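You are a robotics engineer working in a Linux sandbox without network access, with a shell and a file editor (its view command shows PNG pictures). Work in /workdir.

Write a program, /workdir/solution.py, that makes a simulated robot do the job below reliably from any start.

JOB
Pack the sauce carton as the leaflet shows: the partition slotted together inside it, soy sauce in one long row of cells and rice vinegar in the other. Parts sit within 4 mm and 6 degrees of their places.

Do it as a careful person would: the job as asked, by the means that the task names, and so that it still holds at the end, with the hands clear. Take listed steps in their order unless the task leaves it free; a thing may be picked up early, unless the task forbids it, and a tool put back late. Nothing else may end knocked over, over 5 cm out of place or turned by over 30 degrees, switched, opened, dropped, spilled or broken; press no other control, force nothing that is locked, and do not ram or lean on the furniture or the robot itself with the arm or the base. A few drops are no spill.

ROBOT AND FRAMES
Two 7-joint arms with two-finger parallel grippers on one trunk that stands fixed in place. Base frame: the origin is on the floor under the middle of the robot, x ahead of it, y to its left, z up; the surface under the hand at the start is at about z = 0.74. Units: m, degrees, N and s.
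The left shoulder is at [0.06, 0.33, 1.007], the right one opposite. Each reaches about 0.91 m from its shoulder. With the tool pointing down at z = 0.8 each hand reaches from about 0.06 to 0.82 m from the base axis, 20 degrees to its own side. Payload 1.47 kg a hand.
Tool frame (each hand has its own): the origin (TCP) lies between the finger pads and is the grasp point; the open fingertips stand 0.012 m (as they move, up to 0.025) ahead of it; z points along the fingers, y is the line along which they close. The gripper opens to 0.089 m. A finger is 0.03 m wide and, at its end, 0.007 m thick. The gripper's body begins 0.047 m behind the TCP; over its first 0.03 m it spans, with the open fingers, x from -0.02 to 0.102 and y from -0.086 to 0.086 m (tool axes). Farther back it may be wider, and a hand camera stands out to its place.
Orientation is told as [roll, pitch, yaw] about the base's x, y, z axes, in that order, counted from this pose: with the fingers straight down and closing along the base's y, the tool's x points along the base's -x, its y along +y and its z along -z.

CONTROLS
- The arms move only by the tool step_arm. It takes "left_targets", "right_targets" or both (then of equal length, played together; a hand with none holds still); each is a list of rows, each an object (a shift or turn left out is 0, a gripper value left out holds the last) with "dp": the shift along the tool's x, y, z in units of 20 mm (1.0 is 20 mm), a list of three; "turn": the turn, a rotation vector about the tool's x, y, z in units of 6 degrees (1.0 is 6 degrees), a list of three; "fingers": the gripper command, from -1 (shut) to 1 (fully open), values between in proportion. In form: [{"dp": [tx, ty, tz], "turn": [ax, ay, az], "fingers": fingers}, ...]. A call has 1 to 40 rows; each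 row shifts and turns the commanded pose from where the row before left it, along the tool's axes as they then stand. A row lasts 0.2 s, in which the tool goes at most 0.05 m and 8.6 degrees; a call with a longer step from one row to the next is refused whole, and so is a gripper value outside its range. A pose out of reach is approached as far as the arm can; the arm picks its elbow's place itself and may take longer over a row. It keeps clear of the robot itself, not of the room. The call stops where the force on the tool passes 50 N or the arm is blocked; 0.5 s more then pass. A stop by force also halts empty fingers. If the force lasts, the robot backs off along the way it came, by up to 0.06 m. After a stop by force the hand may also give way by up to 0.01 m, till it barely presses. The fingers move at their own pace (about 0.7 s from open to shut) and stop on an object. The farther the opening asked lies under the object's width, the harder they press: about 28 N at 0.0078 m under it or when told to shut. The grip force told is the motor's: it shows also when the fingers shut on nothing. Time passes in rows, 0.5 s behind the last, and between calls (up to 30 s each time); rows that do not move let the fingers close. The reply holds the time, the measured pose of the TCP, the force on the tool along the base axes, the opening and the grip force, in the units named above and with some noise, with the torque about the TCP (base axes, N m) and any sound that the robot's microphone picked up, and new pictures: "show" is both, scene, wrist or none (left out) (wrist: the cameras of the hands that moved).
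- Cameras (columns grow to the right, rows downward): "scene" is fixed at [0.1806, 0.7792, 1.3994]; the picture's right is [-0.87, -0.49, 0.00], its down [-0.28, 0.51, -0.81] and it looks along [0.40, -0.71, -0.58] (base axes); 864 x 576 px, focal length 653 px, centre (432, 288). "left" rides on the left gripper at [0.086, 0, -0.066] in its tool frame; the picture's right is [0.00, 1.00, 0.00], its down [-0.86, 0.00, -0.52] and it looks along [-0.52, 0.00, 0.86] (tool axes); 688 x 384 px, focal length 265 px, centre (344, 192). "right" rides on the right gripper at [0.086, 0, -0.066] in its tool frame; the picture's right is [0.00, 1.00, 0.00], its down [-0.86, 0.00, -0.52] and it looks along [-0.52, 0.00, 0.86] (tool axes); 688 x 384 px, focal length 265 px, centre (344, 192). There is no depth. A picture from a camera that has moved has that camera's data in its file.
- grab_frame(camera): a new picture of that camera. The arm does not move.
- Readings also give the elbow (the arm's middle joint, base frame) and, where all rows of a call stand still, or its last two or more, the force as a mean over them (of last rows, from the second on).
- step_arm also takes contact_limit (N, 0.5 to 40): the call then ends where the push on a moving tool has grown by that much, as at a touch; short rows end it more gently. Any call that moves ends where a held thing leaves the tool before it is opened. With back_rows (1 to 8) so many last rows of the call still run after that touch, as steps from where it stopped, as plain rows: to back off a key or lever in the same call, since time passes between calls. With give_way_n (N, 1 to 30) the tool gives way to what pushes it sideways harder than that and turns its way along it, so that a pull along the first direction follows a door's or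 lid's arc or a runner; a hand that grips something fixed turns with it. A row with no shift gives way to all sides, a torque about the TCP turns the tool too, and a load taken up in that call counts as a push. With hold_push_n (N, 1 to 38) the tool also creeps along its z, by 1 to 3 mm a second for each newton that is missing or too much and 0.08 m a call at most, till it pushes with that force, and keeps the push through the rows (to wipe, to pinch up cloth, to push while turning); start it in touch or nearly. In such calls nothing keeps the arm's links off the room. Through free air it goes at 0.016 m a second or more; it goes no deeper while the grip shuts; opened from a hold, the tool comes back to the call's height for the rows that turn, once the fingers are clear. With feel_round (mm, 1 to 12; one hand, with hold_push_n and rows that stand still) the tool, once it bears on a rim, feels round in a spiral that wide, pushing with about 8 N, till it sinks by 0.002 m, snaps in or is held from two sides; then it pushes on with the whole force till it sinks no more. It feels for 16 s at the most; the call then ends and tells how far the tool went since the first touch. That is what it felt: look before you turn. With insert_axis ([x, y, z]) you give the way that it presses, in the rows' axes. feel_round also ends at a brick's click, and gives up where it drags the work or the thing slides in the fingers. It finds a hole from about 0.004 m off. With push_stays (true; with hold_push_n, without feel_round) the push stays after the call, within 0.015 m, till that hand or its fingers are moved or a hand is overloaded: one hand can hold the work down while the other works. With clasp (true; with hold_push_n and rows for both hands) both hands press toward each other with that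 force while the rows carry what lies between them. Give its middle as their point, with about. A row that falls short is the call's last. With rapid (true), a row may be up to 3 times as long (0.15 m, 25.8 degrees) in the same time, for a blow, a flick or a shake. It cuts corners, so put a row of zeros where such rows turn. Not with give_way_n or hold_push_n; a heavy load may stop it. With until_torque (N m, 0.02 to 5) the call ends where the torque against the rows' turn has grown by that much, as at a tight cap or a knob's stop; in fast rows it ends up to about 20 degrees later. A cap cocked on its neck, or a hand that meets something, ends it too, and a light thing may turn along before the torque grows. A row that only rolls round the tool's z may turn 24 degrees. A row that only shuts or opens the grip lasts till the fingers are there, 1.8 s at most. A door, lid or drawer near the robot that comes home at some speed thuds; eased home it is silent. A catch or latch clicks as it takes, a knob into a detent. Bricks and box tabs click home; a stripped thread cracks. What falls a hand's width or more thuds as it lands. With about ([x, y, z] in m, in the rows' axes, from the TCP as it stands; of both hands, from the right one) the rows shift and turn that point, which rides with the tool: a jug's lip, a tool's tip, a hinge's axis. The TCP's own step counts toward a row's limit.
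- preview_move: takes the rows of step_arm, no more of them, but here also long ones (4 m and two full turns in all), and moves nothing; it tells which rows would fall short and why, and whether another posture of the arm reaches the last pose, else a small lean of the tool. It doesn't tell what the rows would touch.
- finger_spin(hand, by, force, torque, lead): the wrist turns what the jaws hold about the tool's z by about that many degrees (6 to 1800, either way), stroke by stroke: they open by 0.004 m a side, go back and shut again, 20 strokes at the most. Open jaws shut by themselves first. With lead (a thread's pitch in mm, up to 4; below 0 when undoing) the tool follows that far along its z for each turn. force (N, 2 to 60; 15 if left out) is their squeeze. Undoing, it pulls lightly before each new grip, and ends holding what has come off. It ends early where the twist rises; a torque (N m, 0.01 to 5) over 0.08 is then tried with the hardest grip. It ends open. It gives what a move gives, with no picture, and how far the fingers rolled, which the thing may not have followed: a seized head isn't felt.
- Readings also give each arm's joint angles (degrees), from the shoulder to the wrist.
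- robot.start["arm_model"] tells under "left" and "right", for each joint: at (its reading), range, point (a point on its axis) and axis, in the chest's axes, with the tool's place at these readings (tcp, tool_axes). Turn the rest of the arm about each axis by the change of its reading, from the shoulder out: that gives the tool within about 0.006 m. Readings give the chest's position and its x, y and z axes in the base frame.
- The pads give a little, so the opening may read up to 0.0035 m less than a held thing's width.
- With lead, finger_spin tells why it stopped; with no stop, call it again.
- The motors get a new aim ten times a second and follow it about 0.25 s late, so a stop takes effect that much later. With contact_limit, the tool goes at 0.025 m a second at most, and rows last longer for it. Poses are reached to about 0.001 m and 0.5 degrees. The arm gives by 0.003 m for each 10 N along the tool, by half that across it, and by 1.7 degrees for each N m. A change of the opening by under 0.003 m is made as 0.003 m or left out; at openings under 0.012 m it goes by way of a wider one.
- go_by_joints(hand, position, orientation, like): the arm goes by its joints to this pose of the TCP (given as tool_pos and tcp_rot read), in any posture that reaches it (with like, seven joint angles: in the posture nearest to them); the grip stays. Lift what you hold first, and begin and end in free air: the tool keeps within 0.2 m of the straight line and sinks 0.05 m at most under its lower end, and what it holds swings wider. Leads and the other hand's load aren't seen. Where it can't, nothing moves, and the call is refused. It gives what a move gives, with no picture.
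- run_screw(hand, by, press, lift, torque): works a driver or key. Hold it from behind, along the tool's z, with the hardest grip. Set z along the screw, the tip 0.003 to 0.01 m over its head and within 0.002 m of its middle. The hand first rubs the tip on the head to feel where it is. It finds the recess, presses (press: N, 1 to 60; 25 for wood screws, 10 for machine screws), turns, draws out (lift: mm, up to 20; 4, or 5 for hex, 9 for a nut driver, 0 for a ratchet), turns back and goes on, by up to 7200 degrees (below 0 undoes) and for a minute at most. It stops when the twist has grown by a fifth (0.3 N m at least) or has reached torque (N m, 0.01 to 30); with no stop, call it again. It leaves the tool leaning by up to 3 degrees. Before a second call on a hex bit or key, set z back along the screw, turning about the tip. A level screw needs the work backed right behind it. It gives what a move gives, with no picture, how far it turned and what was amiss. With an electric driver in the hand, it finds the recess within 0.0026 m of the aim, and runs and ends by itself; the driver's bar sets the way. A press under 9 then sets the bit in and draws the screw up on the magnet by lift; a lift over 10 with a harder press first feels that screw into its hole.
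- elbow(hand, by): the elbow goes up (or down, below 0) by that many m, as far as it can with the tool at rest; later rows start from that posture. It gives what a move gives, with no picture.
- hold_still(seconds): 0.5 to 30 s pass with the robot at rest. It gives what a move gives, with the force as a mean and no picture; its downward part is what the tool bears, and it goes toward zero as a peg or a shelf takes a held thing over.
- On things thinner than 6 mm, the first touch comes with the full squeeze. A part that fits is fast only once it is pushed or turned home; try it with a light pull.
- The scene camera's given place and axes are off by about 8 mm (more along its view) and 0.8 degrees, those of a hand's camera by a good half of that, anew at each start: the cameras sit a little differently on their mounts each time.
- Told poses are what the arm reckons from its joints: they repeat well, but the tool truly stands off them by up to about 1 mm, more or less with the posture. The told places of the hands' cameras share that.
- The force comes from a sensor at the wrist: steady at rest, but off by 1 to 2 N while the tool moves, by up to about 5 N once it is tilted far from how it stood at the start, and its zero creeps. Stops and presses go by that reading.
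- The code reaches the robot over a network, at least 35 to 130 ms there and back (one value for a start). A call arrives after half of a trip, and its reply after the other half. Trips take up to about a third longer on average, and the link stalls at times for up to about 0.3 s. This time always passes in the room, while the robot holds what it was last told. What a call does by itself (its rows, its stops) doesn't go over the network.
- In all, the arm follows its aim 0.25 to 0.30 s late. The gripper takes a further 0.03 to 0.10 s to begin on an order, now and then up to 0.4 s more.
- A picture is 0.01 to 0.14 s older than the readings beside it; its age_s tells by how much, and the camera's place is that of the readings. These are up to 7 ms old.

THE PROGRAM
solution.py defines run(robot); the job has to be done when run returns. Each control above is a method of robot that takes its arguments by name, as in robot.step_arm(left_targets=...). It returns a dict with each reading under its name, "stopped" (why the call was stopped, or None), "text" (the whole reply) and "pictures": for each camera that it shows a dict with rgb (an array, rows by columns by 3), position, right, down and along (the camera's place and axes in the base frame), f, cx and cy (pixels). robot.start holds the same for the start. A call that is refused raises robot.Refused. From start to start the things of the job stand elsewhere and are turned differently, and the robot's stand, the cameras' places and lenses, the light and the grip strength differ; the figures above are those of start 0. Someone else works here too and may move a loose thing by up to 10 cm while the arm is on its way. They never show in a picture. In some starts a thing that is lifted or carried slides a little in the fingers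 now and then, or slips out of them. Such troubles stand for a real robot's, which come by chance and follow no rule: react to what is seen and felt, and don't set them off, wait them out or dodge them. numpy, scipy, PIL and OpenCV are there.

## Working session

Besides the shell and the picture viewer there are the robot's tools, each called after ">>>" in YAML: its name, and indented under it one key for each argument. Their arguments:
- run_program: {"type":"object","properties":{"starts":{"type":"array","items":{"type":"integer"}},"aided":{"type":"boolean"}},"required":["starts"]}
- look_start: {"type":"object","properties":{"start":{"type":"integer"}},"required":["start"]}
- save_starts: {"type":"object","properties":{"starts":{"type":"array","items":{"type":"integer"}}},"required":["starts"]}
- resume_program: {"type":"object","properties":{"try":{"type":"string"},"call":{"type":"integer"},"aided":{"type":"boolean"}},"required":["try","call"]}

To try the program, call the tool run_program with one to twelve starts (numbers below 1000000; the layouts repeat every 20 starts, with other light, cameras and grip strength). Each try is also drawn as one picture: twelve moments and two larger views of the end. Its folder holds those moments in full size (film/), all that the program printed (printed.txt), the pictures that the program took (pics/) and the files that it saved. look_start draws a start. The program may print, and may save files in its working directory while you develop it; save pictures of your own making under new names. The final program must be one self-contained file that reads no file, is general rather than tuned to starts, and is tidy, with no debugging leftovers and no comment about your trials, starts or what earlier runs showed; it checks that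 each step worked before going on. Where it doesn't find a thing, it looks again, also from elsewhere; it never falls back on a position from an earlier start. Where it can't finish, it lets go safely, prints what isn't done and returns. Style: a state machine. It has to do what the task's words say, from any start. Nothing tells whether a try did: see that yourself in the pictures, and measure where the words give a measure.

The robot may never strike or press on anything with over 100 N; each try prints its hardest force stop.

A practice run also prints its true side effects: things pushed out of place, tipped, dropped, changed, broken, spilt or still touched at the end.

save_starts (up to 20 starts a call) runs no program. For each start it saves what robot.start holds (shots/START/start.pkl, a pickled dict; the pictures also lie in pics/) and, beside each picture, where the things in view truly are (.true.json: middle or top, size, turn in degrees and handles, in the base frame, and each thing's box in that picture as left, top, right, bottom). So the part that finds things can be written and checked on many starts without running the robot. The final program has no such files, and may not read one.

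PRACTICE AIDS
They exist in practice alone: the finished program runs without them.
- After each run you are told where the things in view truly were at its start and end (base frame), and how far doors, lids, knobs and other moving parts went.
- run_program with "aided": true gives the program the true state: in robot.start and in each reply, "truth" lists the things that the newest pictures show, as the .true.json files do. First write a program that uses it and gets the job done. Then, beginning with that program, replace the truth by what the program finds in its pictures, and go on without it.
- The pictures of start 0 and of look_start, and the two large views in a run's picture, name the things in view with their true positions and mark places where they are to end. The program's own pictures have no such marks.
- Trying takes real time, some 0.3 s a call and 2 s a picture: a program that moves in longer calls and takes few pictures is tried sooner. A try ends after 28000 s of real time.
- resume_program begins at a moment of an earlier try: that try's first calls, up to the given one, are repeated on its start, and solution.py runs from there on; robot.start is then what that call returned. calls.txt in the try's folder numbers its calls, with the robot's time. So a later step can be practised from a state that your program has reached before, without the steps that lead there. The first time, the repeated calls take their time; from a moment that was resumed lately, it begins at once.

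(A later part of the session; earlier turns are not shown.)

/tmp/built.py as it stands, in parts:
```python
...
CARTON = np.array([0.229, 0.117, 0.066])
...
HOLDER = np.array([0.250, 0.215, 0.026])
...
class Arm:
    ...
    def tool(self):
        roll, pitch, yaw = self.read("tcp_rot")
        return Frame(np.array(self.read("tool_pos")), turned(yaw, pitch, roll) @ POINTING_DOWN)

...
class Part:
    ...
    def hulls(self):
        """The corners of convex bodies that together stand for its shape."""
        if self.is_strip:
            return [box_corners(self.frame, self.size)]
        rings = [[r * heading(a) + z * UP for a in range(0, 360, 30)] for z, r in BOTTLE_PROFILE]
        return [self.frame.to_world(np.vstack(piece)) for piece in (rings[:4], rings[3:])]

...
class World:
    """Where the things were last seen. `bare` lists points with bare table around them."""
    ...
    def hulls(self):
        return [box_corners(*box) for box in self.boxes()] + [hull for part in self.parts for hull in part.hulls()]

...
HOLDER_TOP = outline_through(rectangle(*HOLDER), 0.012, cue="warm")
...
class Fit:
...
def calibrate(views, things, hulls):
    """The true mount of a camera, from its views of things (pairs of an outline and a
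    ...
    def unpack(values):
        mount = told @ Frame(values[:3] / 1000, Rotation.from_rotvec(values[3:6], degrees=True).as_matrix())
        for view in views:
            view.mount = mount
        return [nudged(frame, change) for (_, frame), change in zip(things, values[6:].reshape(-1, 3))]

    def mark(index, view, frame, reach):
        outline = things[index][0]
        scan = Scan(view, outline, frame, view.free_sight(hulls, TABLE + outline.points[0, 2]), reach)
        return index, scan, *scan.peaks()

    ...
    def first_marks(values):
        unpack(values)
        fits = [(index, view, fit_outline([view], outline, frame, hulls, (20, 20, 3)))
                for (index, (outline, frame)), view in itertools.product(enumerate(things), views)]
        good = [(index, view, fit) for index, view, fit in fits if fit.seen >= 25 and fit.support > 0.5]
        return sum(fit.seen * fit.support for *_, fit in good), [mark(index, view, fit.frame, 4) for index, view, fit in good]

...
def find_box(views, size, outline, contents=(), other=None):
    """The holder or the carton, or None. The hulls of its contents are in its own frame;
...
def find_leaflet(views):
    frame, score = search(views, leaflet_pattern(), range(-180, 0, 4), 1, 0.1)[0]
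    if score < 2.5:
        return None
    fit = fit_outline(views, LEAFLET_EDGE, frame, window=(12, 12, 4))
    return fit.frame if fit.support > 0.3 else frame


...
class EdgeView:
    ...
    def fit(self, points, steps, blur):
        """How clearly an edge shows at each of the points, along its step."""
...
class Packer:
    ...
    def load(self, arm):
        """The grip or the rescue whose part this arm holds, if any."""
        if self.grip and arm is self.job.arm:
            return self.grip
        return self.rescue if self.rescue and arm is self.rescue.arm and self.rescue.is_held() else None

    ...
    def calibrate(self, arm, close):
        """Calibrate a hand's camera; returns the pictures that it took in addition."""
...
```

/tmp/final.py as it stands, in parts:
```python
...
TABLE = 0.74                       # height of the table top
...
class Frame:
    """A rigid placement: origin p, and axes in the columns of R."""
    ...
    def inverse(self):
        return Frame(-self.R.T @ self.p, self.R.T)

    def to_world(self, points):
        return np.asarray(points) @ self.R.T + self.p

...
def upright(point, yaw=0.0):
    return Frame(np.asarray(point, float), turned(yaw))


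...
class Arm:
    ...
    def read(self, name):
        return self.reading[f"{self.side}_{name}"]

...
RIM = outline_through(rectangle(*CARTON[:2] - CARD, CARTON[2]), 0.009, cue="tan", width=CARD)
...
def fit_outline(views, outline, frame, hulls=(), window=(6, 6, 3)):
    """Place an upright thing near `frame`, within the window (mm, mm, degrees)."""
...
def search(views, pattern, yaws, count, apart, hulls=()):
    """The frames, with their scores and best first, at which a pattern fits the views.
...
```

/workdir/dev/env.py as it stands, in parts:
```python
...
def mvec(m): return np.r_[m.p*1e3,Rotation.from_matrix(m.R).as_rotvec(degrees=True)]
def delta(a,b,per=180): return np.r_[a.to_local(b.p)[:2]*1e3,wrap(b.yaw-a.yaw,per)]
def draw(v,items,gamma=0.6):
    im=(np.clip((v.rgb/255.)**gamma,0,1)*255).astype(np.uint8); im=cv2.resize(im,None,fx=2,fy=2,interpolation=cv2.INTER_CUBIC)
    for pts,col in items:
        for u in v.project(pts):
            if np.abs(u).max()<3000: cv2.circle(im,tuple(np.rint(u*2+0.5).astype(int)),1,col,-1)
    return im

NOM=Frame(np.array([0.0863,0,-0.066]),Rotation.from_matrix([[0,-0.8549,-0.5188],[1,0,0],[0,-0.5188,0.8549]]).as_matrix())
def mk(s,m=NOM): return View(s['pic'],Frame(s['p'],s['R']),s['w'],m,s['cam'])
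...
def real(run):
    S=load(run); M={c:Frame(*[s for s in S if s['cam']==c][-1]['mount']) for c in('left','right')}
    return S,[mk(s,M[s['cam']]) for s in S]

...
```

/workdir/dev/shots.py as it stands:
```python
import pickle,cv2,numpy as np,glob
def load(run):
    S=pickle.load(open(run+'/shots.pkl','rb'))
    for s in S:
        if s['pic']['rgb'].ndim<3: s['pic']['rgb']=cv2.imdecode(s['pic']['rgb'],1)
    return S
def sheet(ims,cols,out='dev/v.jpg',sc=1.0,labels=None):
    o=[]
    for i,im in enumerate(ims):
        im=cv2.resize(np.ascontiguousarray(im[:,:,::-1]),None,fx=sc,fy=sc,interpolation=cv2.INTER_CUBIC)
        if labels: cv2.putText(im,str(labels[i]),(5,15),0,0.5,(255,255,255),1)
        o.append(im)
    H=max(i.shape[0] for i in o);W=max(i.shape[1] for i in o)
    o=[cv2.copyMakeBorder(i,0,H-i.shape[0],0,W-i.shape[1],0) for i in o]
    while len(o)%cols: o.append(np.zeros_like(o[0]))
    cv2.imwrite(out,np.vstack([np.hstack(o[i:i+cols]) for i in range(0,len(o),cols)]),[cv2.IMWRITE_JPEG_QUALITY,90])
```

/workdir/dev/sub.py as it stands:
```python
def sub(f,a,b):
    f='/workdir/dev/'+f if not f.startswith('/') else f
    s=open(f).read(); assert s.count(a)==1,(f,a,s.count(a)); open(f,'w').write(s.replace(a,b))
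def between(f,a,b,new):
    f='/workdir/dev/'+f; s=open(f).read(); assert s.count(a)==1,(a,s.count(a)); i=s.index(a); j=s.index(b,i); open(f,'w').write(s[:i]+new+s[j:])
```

```bash
cd /workdir/dev; cat src/d_view.py src/d_vsearch.py
```

```text
# ----------------------------------------------------------------------------------
# Pictures
# ----------------------------------------------------------------------------------
def ramp(values, zero, one):
    return np.clip((values - zero) / (one - zero), 0, 1)


def pick_pixels(image, pixels, outside=0.0):
    """The image's values at these (column, row) places, of any array shape."""
    flat = pixels.reshape(-1, 2)
    values = ndimage.map_coordinates(image, flat[:, ::-1].T, order=1, cval=outside)
    return values.reshape(pixels.shape[:-1])


def cut(hull, levels):
    """Points that span the piece of a convex hull that lies over a plane, given how
    far over it each of its points is."""
    over = levels > 0
    shares = levels[over, None] / (levels[over, None] - levels[~over])
    crossings = hull[over, None] + shares[..., None] * (hull[~over] - hull[over, None])
    return np.vstack([hull[over], crossings.reshape(-1, 3)])


def told_camera(picture):
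    axes = np.column_stack([picture["right"], picture["down"], picture["along"]])
    return Frame(np.array(picture["position"], float), Rotation.from_matrix(axes).as_matrix())


class View:
    """A picture of a hand's camera; `mount` is the camera's frame in the tool frame."""

    def __init__(self, picture, tool, opening, mount, side):
        self.rgb, self.tool, self.opening, self.mount, self.side = picture["rgb"], tool, opening, mount, side
        self.focal, self.centre = picture["f"], np.array([picture["cx"], picture["cy"]]) - 0.5

    @property
    def camera(self):
        return self.tool @ self.mount

    def project(self, points):
        local = self.camera.to_local(points)
        return self.centre + self.focal * local[..., :2] / np.maximum(local[..., 2:], 0.01)

    @cached_property
    def cues(self):
        """Per pixel: brightness in three senses, and how well it fits each known colour."""
        rgb = self.rgb.astype(np.float32) / 255
        hue, saturation, value = cv2.split(cv2.cvtColor(cv2.GaussianBlur(rgb, (0, 0), 0.8), cv2.COLOR_RGB2HSV))
        hue = wrap(hue - 90) + 90
        lit = ramp(value, 0.08, 0.14)
        table = ramp(hue, 75, 100) * ramp(hue, 210, 190) * ramp(saturation, 0.08, 0.14) * lit
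        return {
            "grey": rgb.mean(axis=2),
            "tan": rgb[..., 0],
            "warm": rgb[..., 0] - 0.8 * rgb[..., 2],
            "table": table,
            "card": ramp(hue, 12, 20) * ramp(hue, 52, 44) * ramp(saturation, 0.15, 0.24)
                    * ramp(saturation, 0.72, 0.60) * lit,
            "soy": ramp(np.abs(hue), 22, 14) * ramp(saturation, 0.28, 0.40) * lit,
            "vinegar": ramp(np.abs(hue - 51), 17, 11) * ramp(saturation + 0.02 * np.minimum(hue - 48, 4), 0.40, 0.50) * lit,
            "paper": ramp(saturation, 0.22, 0.14) * ramp(value, 0.25, 0.35),
        }

    @cached_property
    def log_colour(self):
        return np.log(cv2.GaussianBlur(self.rgb.astype(np.float32), (0, 0), 1.0) + 12)

    def free_sight(self, hulls=(), height=TABLE):
        """1 where a point at this height is hidden neither by the gripper nor by one of
        the hulls (the corners of convex things), else 0."""
        mask = np.ones(self.rgb.shape[:2], np.float32)
        for *centre, radius in moved_balls(self.tool, gripper_balls(self.opening)):
            depth = self.camera.to_local(centre)[2]
            if depth > 1.5 * radius:
                pixel = self.project(np.array(centre)).astype(int)
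                cv2.circle(mask, tuple(pixel), int(1.3 * self.focal * radius / depth), 0, -1)
        for hull in hulls:
            hull = cut(hull, hull[:, 2] - height - 0.003)
            hull = cut(hull, self.camera.to_local(hull)[:, 2] - 0.02)
            if len(hull):
                cv2.fillConvexPoly(mask, cv2.convexHull(self.project(hull).astype(np.int32)), 0)
        return cv2.erode(mask, np.ones((7, 7)), borderType=cv2.BORDER_CONSTANT, borderValue=0)


# ----------------------------------------------------------------------------------
# Fitting the outline of a known shape to pictures
# ----------------------------------------------------------------------------------
@dataclass(frozen=True, eq=False)
class Outline:
    """Short pieces of line on a thing, in its own frame, anticlockwise from above.

    With a width, each is the middle of a band that is brighter in `cue` than what lies
    beside it (or, if `rough`, more patterned); without, an edge that is brighter inside.
    """
    points: np.ndarray
    steps: np.ndarray
    cue: str
    width: float = 0.0
    rough: bool = False


def outline_through(corners, spacing, closed=True, **looks):
    corners = np.array(corners, float)
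    points, steps = [], []
    for a, b in list(zip(corners, np.roll(corners, -1, axis=0)))[:None if closed else -1]:
        count = max(1, round(np.linalg.norm(b - a) / spacing))
        points += [a + (k + 0.5) / count * (b - a) for k in range(count)]
        steps += [(b - a) / count] * count
    return Outline(np.array(points), np.array(steps), **looks)


def rectangle(length, width, z):
    return [(x * length / 2, y * width / 2, z) for x, y in ((1, 1), (-1, 1), (-1, -1), (1, -1))]


RIM = outline_through(rectangle(*CARTON[:2] - CARD, CARTON[2]), 0.009, cue="tan", width=CARD)
HOLDER_TOP = outline_through(rectangle(*HOLDER), 0.012, cue="warm")
CAP_TOP = outline_through([(CAP_RADIUS - 0.0001) * heading(a) + BOTTLE_HEIGHT * UP for a in range(0, 360, 15)], 1, cue="warm")
LEAFLET_EDGE = outline_through([(x * LEAFLET[0] / 2, up * LEAFLET[1], up * LEAFLET[2])
                                for x, up in ((1, 1), (-1, 1), (-1, 0), (1, 0))], 0.02, cue="grey")
STRIP_TOP = {kind: outline_through([(x * length / 2, 0, STRIP_HEIGHT) for x in (-1, 1)], 0.011, closed=False,
                                   cue="tan", width=0.9 * CARD, rough=True)
             for kind, length in STRIP_LENGTH.items()}


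class Scan:
    """How well one picture shows the outline at each sideways offset from where a
    frame puts it: one row of `response` for each visible piece."""

    STEP = 0.5

    def __init__(self, view, outline, frame, sight, reach):
        points, steps = frame.to_world(outline.points), outline.steps @ frame.R.T
        pixels = view.project(points)
        along = view.project(points + steps / 2) - view.project(points - steps / 2)
        seen = (pick_pixels(sight, pixels) > 0.5) & (view.camera.to_local(points)[:, 2] > 0.03)
        self.view, self.points, self.pixels = view, outline.points[seen], pixels[seen]
        self.normals = unit(along[seen]) @ np.array([[0.0, 1.0], [-1.0, 0.0]])
        outer = points[seen] + outline.width / 2 * unit(np.cross(steps[seen], UP))
        half = np.abs(self.across(view.project(outer) - self.pixels))[:, None]
        self.offsets = np.arange(-reach, reach + 0.1, self.STEP)
        spread = np.linspace(-0.45, 0.45, 13 if outline.rough else 5)[:, None] * along[seen, None]

        def profile(offsets):
            places = self.pixels[:, None, None] + spread[:, None] + offsets[..., None, None] * self.normals[:, None, None]
            values = pick_pixels(view.cues[outline.cue], places)
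            return np.abs(values[:, :, 3:] - values[:, :, :-3]).mean(axis=2) if outline.rough else values.mean(axis=2)

        def fall(offsets):
            return np.maximum(profile(offsets - 0.8) - profile(offsets + 0.8), 0)

        def rise(offsets):
            return np.maximum(profile(offsets + 0.8) - profile(offsets - 0.8), 0)

        if outline.rough:
            inside = sum(profile(self.offsets + k * half) for k in (-0.6, 0, 0.6)) / 3
            beside = np.maximum(*(profile(self.offsets + k * (1.5 * half + 1)) for k in (-1, 1)))
            strength = np.maximum(inside - beside, 0)
        elif outline.width:
            strength = np.sqrt(rise(self.offsets - half) * fall(self.offsets + half))
        else:
            strength = fall(self.offsets + half)
        self.response = strength / (0.06 * np.median(view.cues["grey"][::8, ::8]))

    def across(self, shifts):
        return (shifts * self.normals).sum(axis=-1)

    def offsets_at(self, frame):
        return self.across(self.view.project(frame.to_world(self.points)) - self.pixels)

    def peaks(self):
        """The best offset of each piece, and a weight that is 0 where nothing shows."""
        rows = np.arange(len(self.response))
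        best = np.clip(self.response.argmax(axis=1), 1, len(self.offsets) - 2)
        left, top, right = (self.response[rows, best + k] for k in (-1, 0, 1))
        shift = (right - left) / np.maximum(2 * (2 * top - left - right), 1e-9)
        weights = ramp(top, 0.4, 1.2) * (top >= np.maximum(left, right))
        return self.offsets[best] + self.STEP * np.clip(shift, -1, 1), weights


def nudged(frame, change):
    """An upright frame moved by (x, y) in mm along its own axes, and turned by degrees."""
    return frame @ upright([change[0] / 1000, change[1] / 1000, 0], change[2])


@dataclass
class Fit:
    frame: Frame
    seen: int           # pieces of the outline in sight
    support: float      # the share of them that the pictures bear out
    doubt: np.ndarray   # how loosely that fixes x, y (mm) and yaw (degrees)


def fit_outline(views, outline, frame, hulls=(), window=(6, 6, 3)):
    """Place an upright thing near `frame`, within the window (mm, mm, degrees)."""
    height = frame.to_world(outline.points)[:, 2].min()
    sights = [view.free_sight(hulls, height) for view in views]
    window = np.array(window, float)

    def scans(reach):
        found = [Scan(view, outline, frame, sight, reach) for view, sight in zip(views, sights)]
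        return [scan for scan in found if len(scan.points)]

    def slopes(scan):
        return np.column_stack([scan.offsets_at(nudged(frame, step)) for step in np.eye(3)])

    near = scans(0.0)
    if not near:
        return Fit(frame, 0, 0.0, np.full(3, np.inf))
    gains = np.vstack([slopes(scan) for scan in near])
    counts = np.clip(np.ceil(window * np.abs(gains).max(axis=0) / 1.5), 0, 9 if window.all() else 25).astype(int)
    tried = np.array(list(itertools.product(*(np.arange(-n, n + 1) * w / max(n, 1) for n, w in zip(counts, window)))))
    reach = min(np.ceil(np.abs(gains @ tried.T).max()) + 1, 45)
    response = np.tanh(np.vstack([scan.response for scan in scans(reach)]) / 1.5)
    response = ndimage.maximum_filter1d(response, 3, axis=1)
    columns = np.clip(np.rint((gains @ tried.T + reach) / Scan.STEP), 0, response.shape[1] - 1).astype(int)
    scores = np.take_along_axis(response, columns, axis=1).mean(axis=0)
    frame = nudged(frame, tried[np.argmax(scores - 0.02 * np.linalg.norm(tried / np.maximum(window, 1e-3), axis=1))])

    for reach in (3.5, 2.0):
        near = scans(reach)
        if not near:
            return Fit(frame, 0, 0.0, np.full(3, np.inf))
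        gains = np.vstack([slopes(scan) for scan in near])
        offsets, weights = np.hstack([scan.peaks() for scan in near])
        change, trust = np.zeros(3), weights
        for scale in (2.0, 1.0, 0.6, 0.4):
            trust = weights / (1 + ((offsets - gains @ change) / scale) ** 2)
            information = gains.T @ (trust[:, None] * gains) + np.diag(1 / np.maximum(window, 1e-3) ** 2)
            change = np.linalg.solve(information, gains.T @ (trust * offsets))
        frame = nudged(frame, change)
    support = np.mean(weights * (np.abs(offsets - gains @ change) < 1.0))
    return Fit(frame, len(offsets), support, np.sqrt(np.diag(np.linalg.inv(information))))


def calibrate(views, things, hulls):
    """The true mount of a camera, from its views of things (pairs of an outline and a
    rough frame) in several poses; None if these don't show enough."""
    told = views[0].mount

    def unpack(values):
        mount = told @ Frame(values[:3] / 1000, Rotation.from_rotvec(values[3:6], degrees=True).as_matrix())
        for view in views:
            view.mount = mount
        return [nudged(frame, change) for (_, frame), change in zip(things, values[6:].reshape(-1, 3))]

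    def mark(index, view, frame, reach):
        outline = things[index][0]
        scan = Scan(view, outline, frame, view.free_sight(hulls, TABLE + outline.points[0, 2]), reach)
        return index, scan, *scan.peaks()

    def misfit(values):
        frames = unpack(values)
        rows = [weights * (scan.offsets_at(frames[index]) - offsets) for index, scan, offsets, weights in marks]
        return np.concatenate(rows + [0.3 * values[:6] / [5, 5, 5, 0.5, 0.5, 0.5]])

    def first_marks(values):
        unpack(values)
        fits = [(index, view, fit_outline([view], outline, frame, hulls, (20, 20, 3)))
                for (index, (outline, frame)), view in itertools.product(enumerate(things), views)]
        good = [(index, view, fit) for index, view, fit in fits if fit.seen >= 25 and fit.support > 0.5]
        return sum(fit.seen * fit.support for *_, fit in good), [mark(index, view, fit.frame, 4) for index, view, fit in good]

    guesses = np.outer([0, -10, 10, -20, 20], np.eye(6 + 3 * len(things))[2])     # it is farthest off along its view
    (_, marks), values = max(zip(map(first_marks, guesses), guesses), key=lambda tried: tried[0][0])
    if sum(index == 0 for index, *_ in marks) < 3:
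        unpack(guesses[0])
        return None
    for reach in (4, 3, 2):
        values = least_squares(misfit, values, loss="soft_l1", f_scale=0.3).x
        frames = unpack(values)
        marks = [mark(index, scan.view, frames[index], reach) for index, scan, *_ in marks]
    unpack(least_squares(misfit, values, loss="cauchy", f_scale=0.3).x)
    return views[0].mount


# ----------------------------------------------------------------------------------
# Searching the table
# ----------------------------------------------------------------------------------
MAP_STEP = 0.004
MAP = np.stack(np.meshgrid(np.arange(0.1, 1.12, MAP_STEP), np.arange(-0.84, 0.76, MAP_STEP), indexing="ij"), axis=-1)


def patch(x0, x1, y0, y1):
    """Points that fill a rectangle."""
    return np.array(list(itertools.product(*(np.linspace(a, b, int((b - a) / 0.004) + 1) for a, b in ((x0, x1), (y0, y1))))))


def border(length, width, out):
    return outline_through(rectangle(length + 2 * out, width + 2 * out, 0), 0.004, cue="").points[:, :2]


def ring(radius):
    return np.array([radius * heading(a)[:2] for a in range(0, 360, 20)])


def box_pattern(size):
    inside, core = (patch(-x, x, -y, y) for x, y in (size[:2] / 2 - CARD, size[:2] / 2 - 0.014))
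    return [("card", size[2], 1.0, inside), ("table", size[2], -2.0, core), ("table", size[2], 1.0, border(*size[:2], 0.008))]


def leaflet_pattern():
    half, layers = LEAFLET[0] / 2, []
    for share in (0.04, 0.3, 0.6):
        y, z = share * LEAFLET[1:]
        beside = np.vstack([patch(side * half + side * 0.02 - 0.01, side * half + side * 0.02 + 0.01, y, y) for side in (1, -1)])
        layers += [("paper", z, 1.0, patch(-half, half, y, y)), ("table", z, -1.0, patch(-half, half, y, y)),
                   ("table", z, 0.5, beside)]
    return layers + [("table", 0.0, 1.0, patch(-half, half, -0.02, -0.01))]


def bottle_pattern(kind):
    return [(kind, BOTTLE_HEIGHT, 1.0, np.vstack([ring(0.004), ring(0.009)])), (kind, BOTTLE_HEIGHT, -1.0, ring(0.022)),
            (kind, 0.132, 0.3, ring(0.005)), (kind, 0.114, 0.3, ring(0.005)),
            ("table", 0.0, 0.5, ring(0.040)), ("table", 0.03, -0.7, ring(0.012))]


def plan_view(views, cue, height, hulls):
    """A map of the cue at this height over the table. The table counts as seen through
    a place if any picture sees it there; other cues are averaged."""
    points = np.dstack([MAP, np.full(MAP.shape[:2], TABLE + height)])
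    values, weights = [], []
    for view in views:
        pixels = view.project(points).astype(np.float32)
        steep = unit(view.camera.p - points)[..., 2]
        weights.append(cv2.remap(view.free_sight(hulls, TABLE + height), pixels, None, cv2.INTER_LINEAR) * ramp(steep, 0.3, 0.8))
        values.append(cv2.remap(view.cues[cue], pixels, None, cv2.INTER_LINEAR))
    if cue == "table":
        return np.max(np.multiply(values, np.greater(weights, 0.1)), axis=0).astype(np.float32)
    return (np.multiply(values, weights).sum(axis=0) / (np.sum(weights, axis=0) + 0.15)).astype(np.float32)


def search(views, pattern, yaws, count, apart, hulls=()):
    """The frames, with their scores and best first, at which a pattern fits the views.
    Each layer of a pattern is a cue, a height, a weight and the points to try it at."""
    maps = {layer[:2]: None for layer in pattern}
    maps = {key: plan_view(views, *key, hulls) for key in maps}
    scores = np.zeros((len(yaws), *MAP.shape[:2]), np.float32)
    for (index, yaw), (cue, height, weight, points) in itertools.product(enumerate(yaws), pattern):
        cells = np.rint(points @ turned(yaw)[:2, :2].T / MAP_STEP).astype(int)
        reach = np.abs(cells).max()
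        kernel = np.zeros((2 * reach + 1, 2 * reach + 1), np.float32)
        np.add.at(kernel, tuple((cells + reach).T), weight / len(cells))
        scores[index] += cv2.filter2D(maps[cue, height], -1, kernel, borderType=cv2.BORDER_CONSTANT)
    best, found = scores.max(axis=0), []
    for _ in range(count):
        cell = np.unravel_index(best.argmax(), best.shape)
        found.append((upright(at_height(MAP[cell], TABLE), yaws[scores[:, cell[0], cell[1]].argmax()]), best[cell]))
        best[np.linalg.norm(MAP - MAP[cell], axis=-1) < apart] = -9
    return found


def clearest_fit(views, outline, frame, hulls, window):
    """The fit to the one picture that bears out the most of the outline."""
    return max((fit_outline([view], outline, frame, hulls, window) for view in views),
               key=lambda fit: fit.seen * fit.support ** 2)


def find_box(views, size, outline, contents=(), other=None):
    """The holder or the carton, or None. The hulls of its contents are in its own frame;
    `other` is the frame of a box that is not to be taken for it."""
    for frame, score in search(views, box_pattern(size), range(0, 180, 4), 5, 0.08):
        if other and gap(frame.p, other.p) < 0.14:
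            continue
        for flipped in (frame, frame @ upright(ORIGIN, 180)):
            fit = clearest_fit(views, outline, flipped, [flipped.to_world(hull) for hull in contents], (14, 14, 5))
            if score + fit.support > 2.1 and fit.seen >= 20:
                return fit.frame
    return None


def find_leaflet(views):
    frame, score = search(views, leaflet_pattern(), range(-180, 0, 4), 1, 0.1)[0]
    if score < 2.5:
        return None
    fit = fit_outline(views, LEAFLET_EDGE, frame, window=(12, 12, 4))
    return fit.frame if fit.support > 0.3 else frame


def colour_at(views, cue, points, hulls):
    """How much of this colour the points show, in the pictures that have them in sight."""
    shares = [pick_pixels(view.cues[cue], view.project(points)).mean() for view in views
              if pick_pixels(view.free_sight(hulls, points[:, 2].min()), view.project(points)).mean() > 0.6]
    return float(np.median(shares)) if shares else None


def sight(views, part, hulls, window, support=0.4):
    """The frame of a standing part, if the pictures show it within `window` mm of where
    it is thought to be; else None. A strip's shift along itself is left as it is."""
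    if part.is_strip:
        fit = fit_outline(views, STRIP_TOP[part.kind], part.frame, hulls, (0, window, window))
        return fit.frame if fit.support > max(support, 0.55) and fit.seen >= 4 else None
    fit = fit_outline(views, CAP_TOP, part.frame, hulls, (window, window, 0))
    top = fit.frame.to_world([[*point, BOTTLE_HEIGHT] for point in ring(0.006)])
    return fit.frame if fit.support > support and fit.seen >= 8 and (colour_at(views, part.kind, top, hulls) or 0) > 0.5 else None


def top_edge_offset(view, frame):
    """How far to the side of the frame a close picture shows the long strip's corrugated top edge."""
    half, offsets = STRIP_LENGTH["long"] / 2, np.arange(-0.009, 0.009, 0.0001)
    points = np.stack(np.meshgrid(np.arange(-half, half, 0.0004), offsets, [STRIP_HEIGHT]), axis=-1)[:, :, 0]
    pixels = view.project(frame.to_world(points))
    seen = pick_pixels(view.free_sight(), pixels).min(axis=0) > 0.5
    pattern = np.abs(np.diff(pick_pixels(view.cues["tan"], pixels[:, seen]), axis=1)).sum(axis=1)
    return offsets[ndimage.gaussian_filter1d(pattern, 12).argmax()]


def sight_slot(views, holder, kind, slot, window):
    """The strip in this slot of the holder, or None."""
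    part = Part(kind, holder @ upright(slot))
    nearest = sorted(views, key=lambda view: np.linalg.norm(view.camera.p - part.frame.p))[:2]
    return part if sight(nearest, part, (), window) else None


def find_standing(views, kind, hulls):
    """The bottles of a kind that stand; the weaker a find, the clearer its cap must show."""
    frames = [sight(views, Part(kind, frame), hulls, 10, max(0.45, 2.0 - score))
              for frame, score in search(views, bottle_pattern(kind), [0], 12, 0.04) if score > 1.0]
    return [Part(kind, frame) for frame in frames if frame]


def find_bare_table(views):
    """Points of the table that are bare, and not near its edge."""
    bare = cv2.erode(plan_view(views, "table", 0.0, ()), np.ones((23, 23))) > 0.3
    return [at_height(point, TABLE) for point in MAP[::8, ::8][bare[::8, ::8]]]
```

```bash
cd /workdir; cat > /tmp/t1.py <<'EOF'
exec(open('/workdir/dev/env.py').read())
S,V=real('runs/046_start248')
for c in('left','right'):
    print(c,mvec(NOM.inverse()@Frame(*[s for s in S if s['cam']==c][0]['mount'])).round(2),mvec(NOM.inverse()@Frame(*[s for s in S if s['cam']==c][-1]['mount'])).round(2))
C=upright([0.542,-0.072,TABLE],-77)
for i,(s,v) in enumerate(zip(S,V)):
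    f=fit_outline([v],RIM,C,(),(14,14,5)); print(i,s['cam'],s['tag'],f.seen,round(f.support,2),delta(C,f.frame).round(1),v.rgb.mean(axis=(0,1)).round())
ims=[draw(V[i],[(C.to_world(RIM.points),(255,0,0))]) for i in (11,13,22,24)]
cv2.imwrite('/tmp/a.png',cv2.resize(np.vstack([np.hstack(ims[:2]),np.hstack(ims[2:])]),None,fx=0.7,fy=0.7,interpolation=cv2.INTER_AREA)[...,::-1])
EOF
python3 /tmp/t1.py
```

```text
left [ 0.65 -0.02  0.22  0.07  0.04  0.02] [-2.69 -3.05 10.71  0.39 -0.82  0.25]
right [-0.15 -0.62 -0.84  0.13  0.03  0.  ] [ 7.2  -2.02  2.5   0.14  0.36  0.64]
0 left survey 31 1.0 [-0.2 -0.1  0.4] [75. 71. 34.]
1 left survey 44 1.0 [-1.  -0.   0.3] [75. 76. 42.]
2 left survey 63 1.0 [-0.2  0.1  0.3] [64. 74. 57.]
3 left survey 60 1.0 [-0.8 -0.1  0.3] [66. 71. 54.]
4 right survey 59 0.95 [ 4.4  0.5 -0.3] [83. 84. 63.]
5 right survey 38 0.87 [ 4.2  1.3 -0.5] [75. 87. 72.]
6 right survey 76 1.0 [ 4.5  0.6 -0.2] [66. 76. 59.]
7 right survey 76 1.0 [ 3.8  0.6 -0.2] [71. 76. 57.]
8 right examine 76 1.0 [-4.8  3.1 -0.1] [86. 92. 75.]
9 right examine 76 1.0 [ 5.1  2.3 -0.3] [66. 72. 53.]
10 right examine 76 1.0 [ 1.5 -7.  -0.3] [58. 61. 49.]
11 left examine 76 1.0 [-0.2  0.   0.3] [63. 70. 53.]
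12 left examine 73 1.0 [-0.2 -0.1  0.3] [61. 68. 54.]
13 left examine 76 1.0 [-0.3 -0.   0.3] [59. 64. 51.]
14 left examine 48 1.0 [-0.5  0.2  0.4] [68. 72. 50.]
15 left examine 0 0.0 [0. 0. 0.] [59. 65. 47.]
16 left survey 76 1.0 [-0.6 -0.4  0.3] [75. 73. 42.]
17 left survey 0 0.0 [0. 0. 0.] [71. 73. 42.]
18 left survey 76 1.0 [-0.3 -0.2  0.3] [69. 78. 59.]
19 right survey 76 1.0 [ 6.1 -4.3 -0.4] [85. 86. 65.]
20 right survey 0 0.0 [0. 0. 0.] [82. 93. 71.]
21 right survey 67 1.0 [ 4.7 -3.3 -0.5] [74. 85. 71.]
22 right examine 74 1.0 [-3.6  3.3 -0.2] [76. 82. 66.]
23 right examine 76 1.0 [ 4.9  1.9 -0.2] [67. 73. 54.]
24 right examine 76 1.0 [ 2.4 -7.  -0.3] [63. 67. 54.]
25 left examine 43 1.0 [-0.7  0.1  0.3] [60. 64. 45.]
26 left examine 0 0.0 [0. 0. 0.] [64. 70. 52.]
27 left survey 12 1.0 [-0.7  0.   0.4] [87. 84. 54.]
28 left survey 56 1.0 [-0.7 -0.4  0.3] [64. 70. 49.]
29 left survey 57 1.0 [-0.4 -0.3  0.4] [70. 76. 64.]
30 right survey 26 1.0 [ 5.   4.7 -0.2] [84. 84. 63.]
31 right survey 76 1.0 [ 2.2  5.1 -0.2] [61. 73. 58.]
32 right survey 76 1.0 [ 0.9  3.3 -0.2] [69. 73. 62.]
33 right examine 75 1.0 [-4.   3.2 -0.2] [77. 84. 68.]
34 right examine 76 1.0 [ 5.   1.8 -0.3] [67. 72. 54.]
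35 right examine 76 1.0 [ 2.2 -7.2 -0.3] [65. 69. 56.]
36 left examine 37 1.0 [-0.4 -0.3  0.3] [63. 67. 53.]
37 left examine 29 1.0 [ 0.3 -0.6  0.2] [64. 70. 52.]
```

View /tmp/a.png

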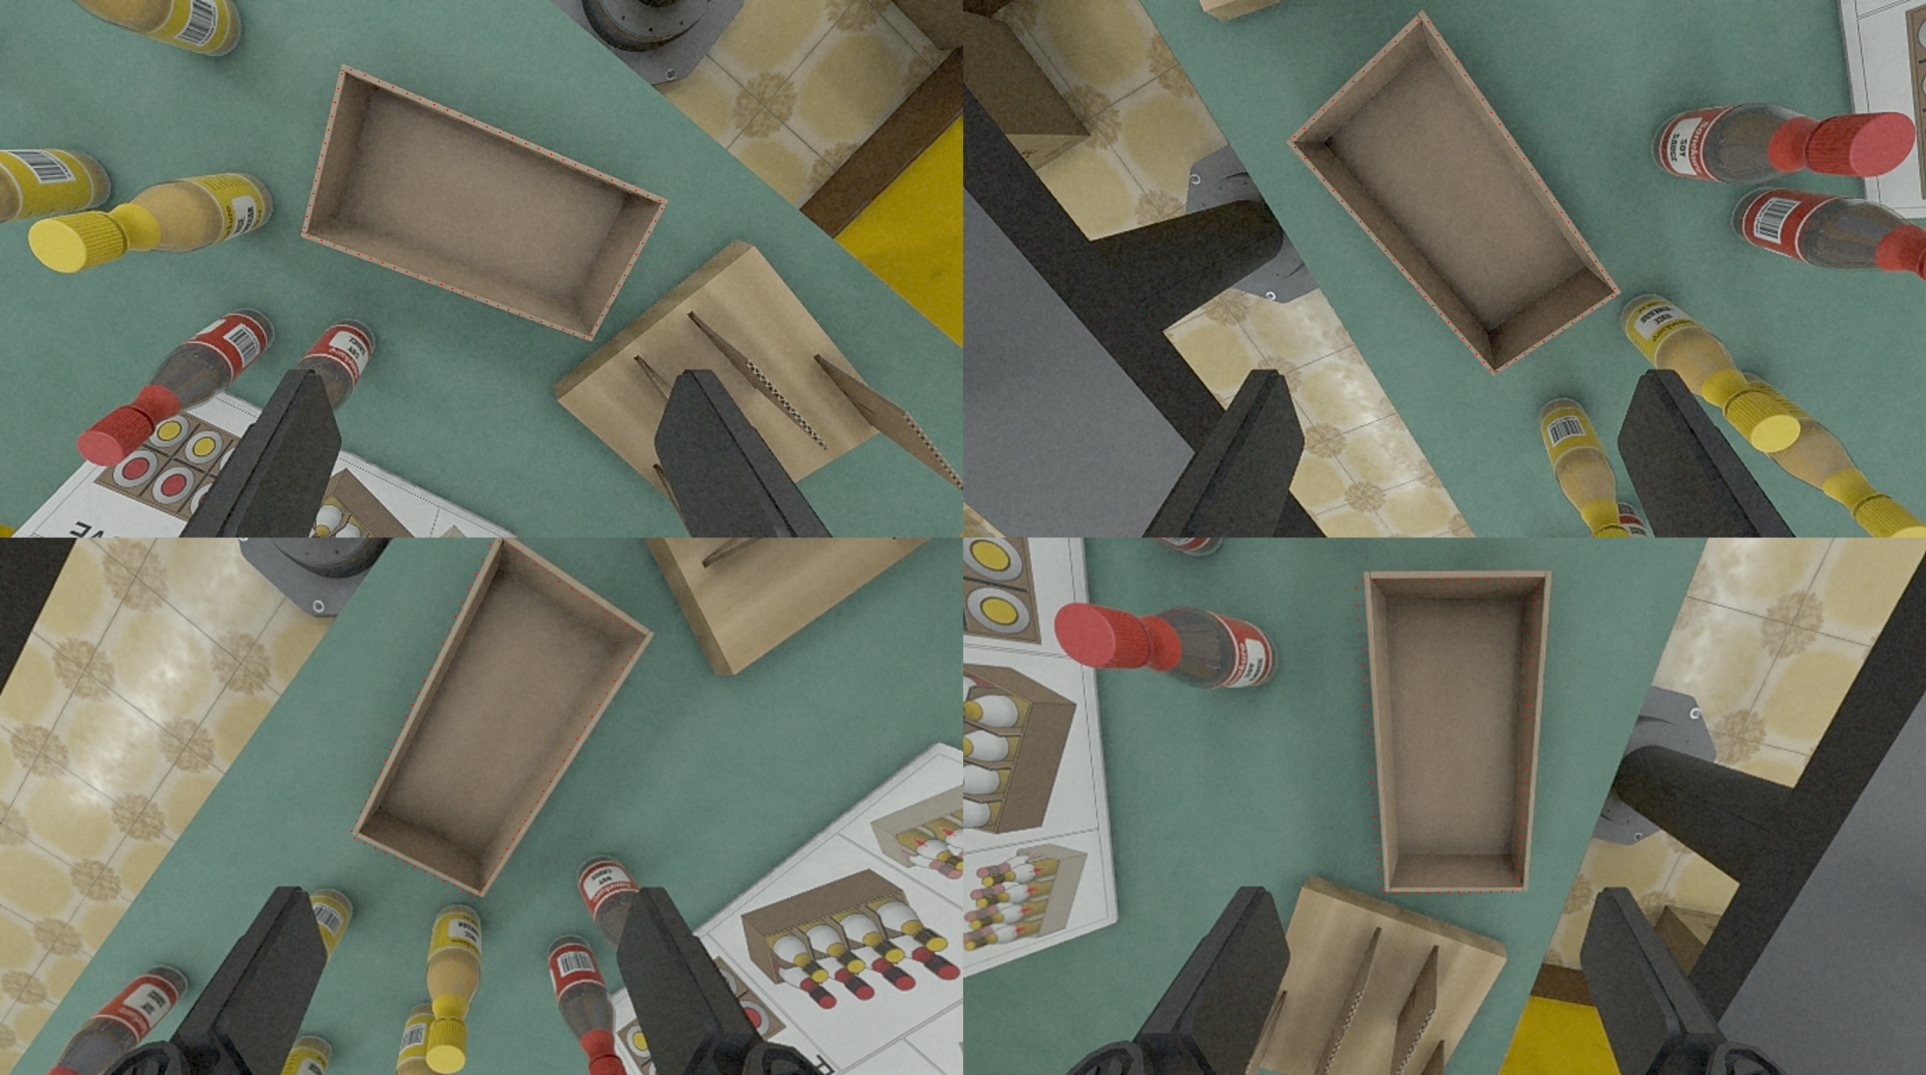

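```bash
cd /workdir; cat > /tmp/t2.py <<'EOF'
exec(open('/workdir/dev/env.py').read())
import built
S=load('runs/046_start248')
m0={c:Frame(*[s for s in S if s['cam']==c][0]['mount']) for c in('left','right')}
V=[mk(s,m0[s['cam']]) for s in S[:11]]
H=find_box(V[:8],HOLDER,HOLDER_TOP); C=find_box(V[:8],CARTON,RIM,[],H); print(H.p,H.yaw,C.p,C.yaw)
W=World(); W.carton=C; W.holder=H; W.leaflet=find_leaflet(V[:8])
R=[v for v in V if v.side=='right']
for g in (0,-10,10,-20,20):
    for v in R: v.mount=m0['right']@Frame(np.array([0,0,g/1000]),np.eye(3))
    print('guess',g)
    for o,f in ((RIM,C),(HOLDER_TOP,H)):
        print('   ',[(ft.seen,round(float(ft.support),2),delta(f,ft.frame).round(0).tolist()) for ft in (fit_outline([v],o,f,W.hulls(),(20,20,3)) for v in R) if ft.seen])
for v in R: v.mount=m0['right']
ls0=built.least_squares
def ls(*a,**k):
    r=ls0(*a,**k); print('ls',r.x.round(1),'cost %.1f'%r.cost,r.nfev,r.status,'rms %.2f'%np.sqrt(np.mean(r.fun**2))); return r
built.least_squares=ls
m=calibrate(R,[(RIM,C),(HOLDER_TOP,H)],W.hulls()); print(mvec(NOM.inverse()@m))
EOF
python3 /tmp/t2.py
```

```text
[0.55808139 0.22639916 0.74      ] 80.30494174835248 [ 0.53782038 -0.06740718  0.74      ] 103.39069674322872
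guess 0
    [(60, 0.8, [5.0, -7.0, 0.0]), (30, 0.97, [5.0, -2.0, 0.0]), (76, 0.97, [0.0, -0.0, -0.0]), (76, 0.83, [5.0, -2.0, -0.0]), (76, 0.5, [-5.0, 2.0, -0.0]), (76, 0.5, [-3.0, -3.0, -0.0]), (76, 0.5, [-8.0, -5.0, -0.0])]
    [(4, 1.0, [-4.0, -6.0, -0.0]), (27, 0.96, [17.0, -4.0, -1.0]), (78, 0.45, [15.0, -2.0, -1.0]), (37, 0.95, [0.0, -0.0, 0.0]), (26, 1.0, [-4.0, -4.0, 0.0]), (29, 0.93, [0.0, -3.0, -0.0]), (34, 0.97, [11.0, -9.0, -0.0])]
guess -10
    [(62, 0.47, [11.0, -14.0, 1.0]), (36, 0.89, [17.0, -0.0, -0.0]), (76, 0.51, [-3.0, -1.0, -0.0]), (76, 0.41, [2.0, -6.0, 1.0]), (76, 0.51, [0.0, 5.0, -0.0]), (76, 0.56, [-7.0, -7.0, -0.0]), (76, 0.53, [-2.0, -3.0, -0.0])]
    [(4, 1.0, [10.0, -4.0, -0.0]), (35, 0.69, [4.0, -8.0, -1.0]), (78, 0.5, [7.0, -4.0, -0.0]), (38, 0.92, [8.0, 0.0, -0.0]), (26, 1.0, [3.0, -5.0, 0.0]), (30, 0.93, [7.0, 0.0, -0.0]), (34, 0.94, [15.0, -5.0, -0.0])]
guess 10
    [(59, 1.0, [-1.0, -2.0, -0.0]), (34, 0.88, [-6.0, -3.0, -0.0]), (76, 0.83, [-2.0, -0.0, 0.0]), (76, 0.89, [0.0, 3.0, -0.0]), (76, 0.5, [-5.0, -0.0, -0.0]), (76, 0.5, [1.0, 1.0, -0.0]), (76, 0.4, [-8.0, -4.0, -0.0])]
    [(25, 1.0, [7.0, -7.0, -1.0]), (78, 0.79, [7.0, -2.0, 0.0]), (35, 1.0, [10.0, -0.0, -0.0]), (24, 1.0, [1.0, -3.0, 0.0]), (26, 1.0, [6.0, -7.0, -0.0]), (35, 0.91, [7.0, -12.0, -0.0])]
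guess -20
    [(64, 0.6, [17.0, -16.0, -0.0]), (35, 0.58, [9.0, 1.0, 0.0]), (76, 0.64, [-4.0, 4.0, 0.0]), (76, 0.5, [2.0, -8.0, -0.0]), (76, 0.5, [6.0, 8.0, -0.0]), (76, 0.5, [10.0, 0.0, -0.0]), (76, 0.5, [1.0, -1.0, -0.0])]
    [(4, 1.0, [22.0, -5.0, -1.0]), (37, 0.68, [14.0, 4.0, -0.0]), (78, 0.46, [12.0, 8.0, -0.0]), (39, 0.92, [16.0, 0.0, -0.0]), (28, 1.0, [9.0, -6.0, 0.0]), (31, 0.94, [13.0, 4.0, -0.0]), (35, 0.91, [19.0, -2.0, -0.0])]
guess 20
    [(57, 0.67, [-8.0, 3.0, -0.0]), (41, 0.57, [-18.0, -4.0, -0.0]), (76, 0.5, [1.0, 2.0, -0.0]), (76, 0.51, [-6.0, 10.0, -0.0]), (73, 0.51, [-2.0, 3.0, 0.0]), (76, 0.48, [5.0, -3.0, -0.0]), (76, 0.49, [4.0, -8.0, -0.0])]
    [(21, 1.0, [-3.0, -10.0, -1.0]), (78, 0.54, [-8.0, -1.0, 0.0]), (34, 0.97, [2.0, -0.0, 0.0]), (23, 1.0, [-6.0, -2.0, 0.0]), (26, 1.0, [-1.0, -10.0, -0.0]), (43, 0.72, [-12.0, -15.0, -0.0])]
ls [ 4.5 -0.9  3.2  0.   0.4  0.4 -6.6 -2.6 -0.4  5.8 -9.  -0.6] cost 44.8 26 3 rms 0.79
ls [ 4.  -0.9  3.2 -0.   0.4  0.3 -6.  -2.4 -0.3  6.1 -8.3 -0.6] cost 43.9 4 2 rms 0.73
ls [ 4.  -0.9  3.2 -0.   0.4  0.3 -6.  -2.4 -0.3  6.1 -8.3 -0.6] cost 43.9 3 2 rms 0.74
ls [  7.3  -1.4   3.3   0.    0.3   0.6  -9.7  -3.6  -0.6   3.9 -12.5  -0.9] cost 12.0 11 2 rms 0.85
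[ 7.19990901 -2.02003778  2.49522914  0.13952398  0.35708516  0.64020664]
```

```bash
cd /workdir/dev; python3 - <<'EOF'
exec(open('/workdir/dev/sub.py').read())
between('src/d_view.py','''    def first_marks(values):
''','''    return views[0].mount
''','''    def good_fits(values):
        unpack(values)
        fits = [(index, view, fit_outline([view], outline, frame, hulls, (20, 20, 3)))
                for (index, (outline, frame)), view in itertools.product(enumerate(things), views)]
        return [(index, view, fit) for index, view, fit in fits if fit.seen >= 25 and fit.support > 0.55]

    guesses = np.outer([0, -7, 7, -14, 14, -21, 21], np.eye(6 + 3 * len(things))[2])     # it is farthest off along its view
    values = max(guesses, key=lambda guess: sum(fit.seen * fit.support for *_, fit in good_fits(guess)))
    for _ in range(2):      # a close view may fit only once the others have set the scale
        marks = [mark(index, view, fit.frame, 4) for index, view, fit in good_fits(values)]
        values = least_squares(misfit, values, loss="soft_l1", f_scale=0.3).x
    for reach in (4, 3, 2):
        frames = unpack(values)
        marks = [mark(index, scan.view, frames[index], reach) for index, scan, *_ in marks]
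        values = least_squares(misfit, values, loss="soft_l1" if reach > 2 else "cauchy", f_scale=0.3).x
    together = fit_outline(views, things[0][0], unpack(values)[0], hulls, (2, 2, 1))
    calibrate.info = together, [scan.view for index, scan, *_ in marks if index == 0]
    if sum(index == 0 for index, *_ in marks) < 3 or together.support < 0.5:
        unpack(guesses[0])
        return None
''')
EOF
sed -n '/^def calibrate/,/^$/p;/def good_fits/,/return views/p' src/d_view.py | tail -28; cat sub.py; ls /workdir/runs/*/shots.pkl | wc -l
cat > /tmp/t3.py <<'EOF'
exec(open('/workdir/dev/env.py').read())
import built
for run in sys.argv[1:]:
    S=load(run); n=0
    while n<len(S) and S[n]['tag']=='survey': n+=1
    k=n
    while k<len(S) and S[k]['tag']=='examine': k+=1
    if n<6 or k==n: continue
    m0={c:Frame(*[s for s in S if s['cam']==c][0]['mount']) for c in('left','right')}
    V=[mk(s,m0[s['cam']]) for s in S[:k]]
    H=find_box(V[:n],HOLDER,HOLDER_TOP); C=H and find_box(V[:n],CARTON,RIM,[],H)
    if not C: print(run,'no box'); continue
    W=World(); W.carton=C; W.holder=H; W.leaflet=find_leaflet(V[:n])
    for c in('left','right'):
        R=[v for v in V if v.side==c]; old=Frame(*[s for s in S if s['cam']==c][-1]['mount']); t=time.time()
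        m=calibrate(R,[(RIM,C),(HOLDER_TOP,H)],W.hulls()); fit,vs=calibrate.info
        print(run[5:],c[0],'sup %.2f'%fit.support,'views',len(vs),'of',len(R),'spread %.2f'%np.linalg.norm(np.mean([v.tool.R[:,0] for v in vs],axis=0)),m and mvec(old.inverse()@m).round(1),m and mvec(NOM.inverse()@m).round(0)[:3],'%.1fs'%(time.time()-t),flush=True)
EOF
cd /workdir; python3 /tmp/t3.py runs/046_start248 runs/046_start241
```

```text
def calibrate(views, things, hulls):
    """The true mount of a camera, from its views of things (pairs of an outline and a
    rough frame) in several poses; None if these don't show enough."""
    told = views[0].mount

    def good_fits(values):
        unpack(values)
        fits = [(index, view, fit_outline([view], outline, frame, hulls, (20, 20, 3)))
                for (index, (outline, frame)), view in itertools.product(enumerate(things), views)]
        return [(index, view, fit) for index, view, fit in fits if fit.seen >= 25 and fit.support > 0.55]

    guesses = np.outer([0, -7, 7, -14, 14, -21, 21], np.eye(6 + 3 * len(things))[2])     # it is farthest off along its view
    values = max(guesses, key=lambda guess: sum(fit.seen * fit.support for *_, fit in good_fits(guess)))
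    for _ in range(2):      # a close view may fit only once the others have set the scale
        marks = [mark(index, view, fit.frame, 4) for index, view, fit in good_fits(values)]
        values = least_squares(misfit, values, loss="soft_l1", f_scale=0.3).x
    for reach in (4, 3, 2):
        frames = unpack(values)
        marks = [mark(index, scan.view, frames[index], reach) for index, scan, *_ in marks]
        values = least_squares(misfit, values, loss="soft_l1" if reach > 2 else "cauchy", f_scale=0.3).x
    together = fit_outline(views, things[0][0], unpack(values)[0], hulls, (2, 2, 1))
    calibrate.info = together, [scan.view for index, scan, *_ in marks if index == 0]
    if sum(index == 0 for index, *_ in marks) < 3 or together.support < 0.5:
        unpack(guesses[0])
        return None
    return views[0].mount
def sub(f,a,b):
    f='/workdir/dev/'+f if not f.startswith('/') else f
    s=open(f).read(); assert s.count(a)==1,(f,a,s.count(a)); open(f,'w').write(s.replace(a,b))
def between(f,a,b,new):
    f='/workdir/dev/'+f; s=open(f).read(); assert s.count(a)==1,(a,s.count(a)); i=s.index(a); j=s.index(b,i); open(f,'w').write(s[:i]+new+s[j:])
155
046_start248 l sup 1.00 views 8 of 9 spread 0.69 [-0.  0.  0.  0.  0. -0.] [-3. -3. 11.] 2.0s
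046_start248 r sup 0.91 views 7 of 7 spread 0.66 [-6.4  3.9  1.2  0.5  0.2 -0.4] [1. 2. 4.] 1.5s
046_start241 l sup 1.00 views 8 of 9 spread 0.69 [ 0.  -0.   0.1 -0.   0.  -0. ] [-1.  3. -6.] 2.2s
046_start241 r sup 0.99 views 5 of 7 spread 0.55 [-0.2 -0.5 -0.1 -0.   0.  -0. ] [ 1. -1. 12.] 1.2s
```

```bash
cd /workdir; R=($(ls -d runs/*/shots.pkl | xargs -n1 dirname | awk -F'[/_]' '$2>=16')); echo ${#R[@]}; export OMP_NUM_THREADS=1 OPENBLAS_NUM_THREADS=1; h=$((${#R[@]}/2)); (timeout 560 python3 /tmp/t3.py ${R[@]:0:$h} > /tmp/c1.txt 2>&1 &) ; sleep 3; timeout 560 python3 /tmp/t3.py ${R[@]:$h} > /tmp/c2.txt 2>&1; sleep 5; cat /tmp/c1.txt /tmp/c2.txt > /tmp/c.txt; wc -l /tmp/c.txt; python3 - <<'EOF'
import re,numpy as np
for l in open('/tmp/c.txt'):
    m=re.search(r'sup ([\d.]+) views (\d+) of (\d+) spread ([\d.]+) \[(.*?)\]',l)
    if not m: print(l.strip()[:150]); continue
    d=np.array(m.group(5).split(),float)
    if float(m.group(1))<0.93 or float(m.group(4))>0.85 or np.abs(d[:3]).max()>0.8: print(l.strip())
EOF
```

```text
140
274 /tmp/c.txt
033_start158 l sup 0.87 views 6 of 9 spread 0.61 [-0.  0.  0.  0. -0. -0.] [-2. -6.  0.] 1.8s
037_start214 l sup 0.89 views 7 of 9 spread 0.65 [ 1.4  0.2  0.4  0.  -0.2 -0.1] [-1. -4.  3.] 2.1s
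041_start234 r sup 0.97 views 6 of 7 spread 0.60 [-1.7  0.3  0.8  0.  -0.   0.1] [-6. -0.  4.] 1.4s
041_start239 r sup 1.00 views 6 of 7 spread 0.59 [-1.3 -1.5 -1.7 -0.1  0.2 -0. ] [-1. -3.  4.] 1.2s
046_start248 r sup 0.91 views 7 of 7 spread 0.66 [-6.4  3.9  1.2  0.5  0.2 -0.4] [1. 2. 4.] 1.4s
```

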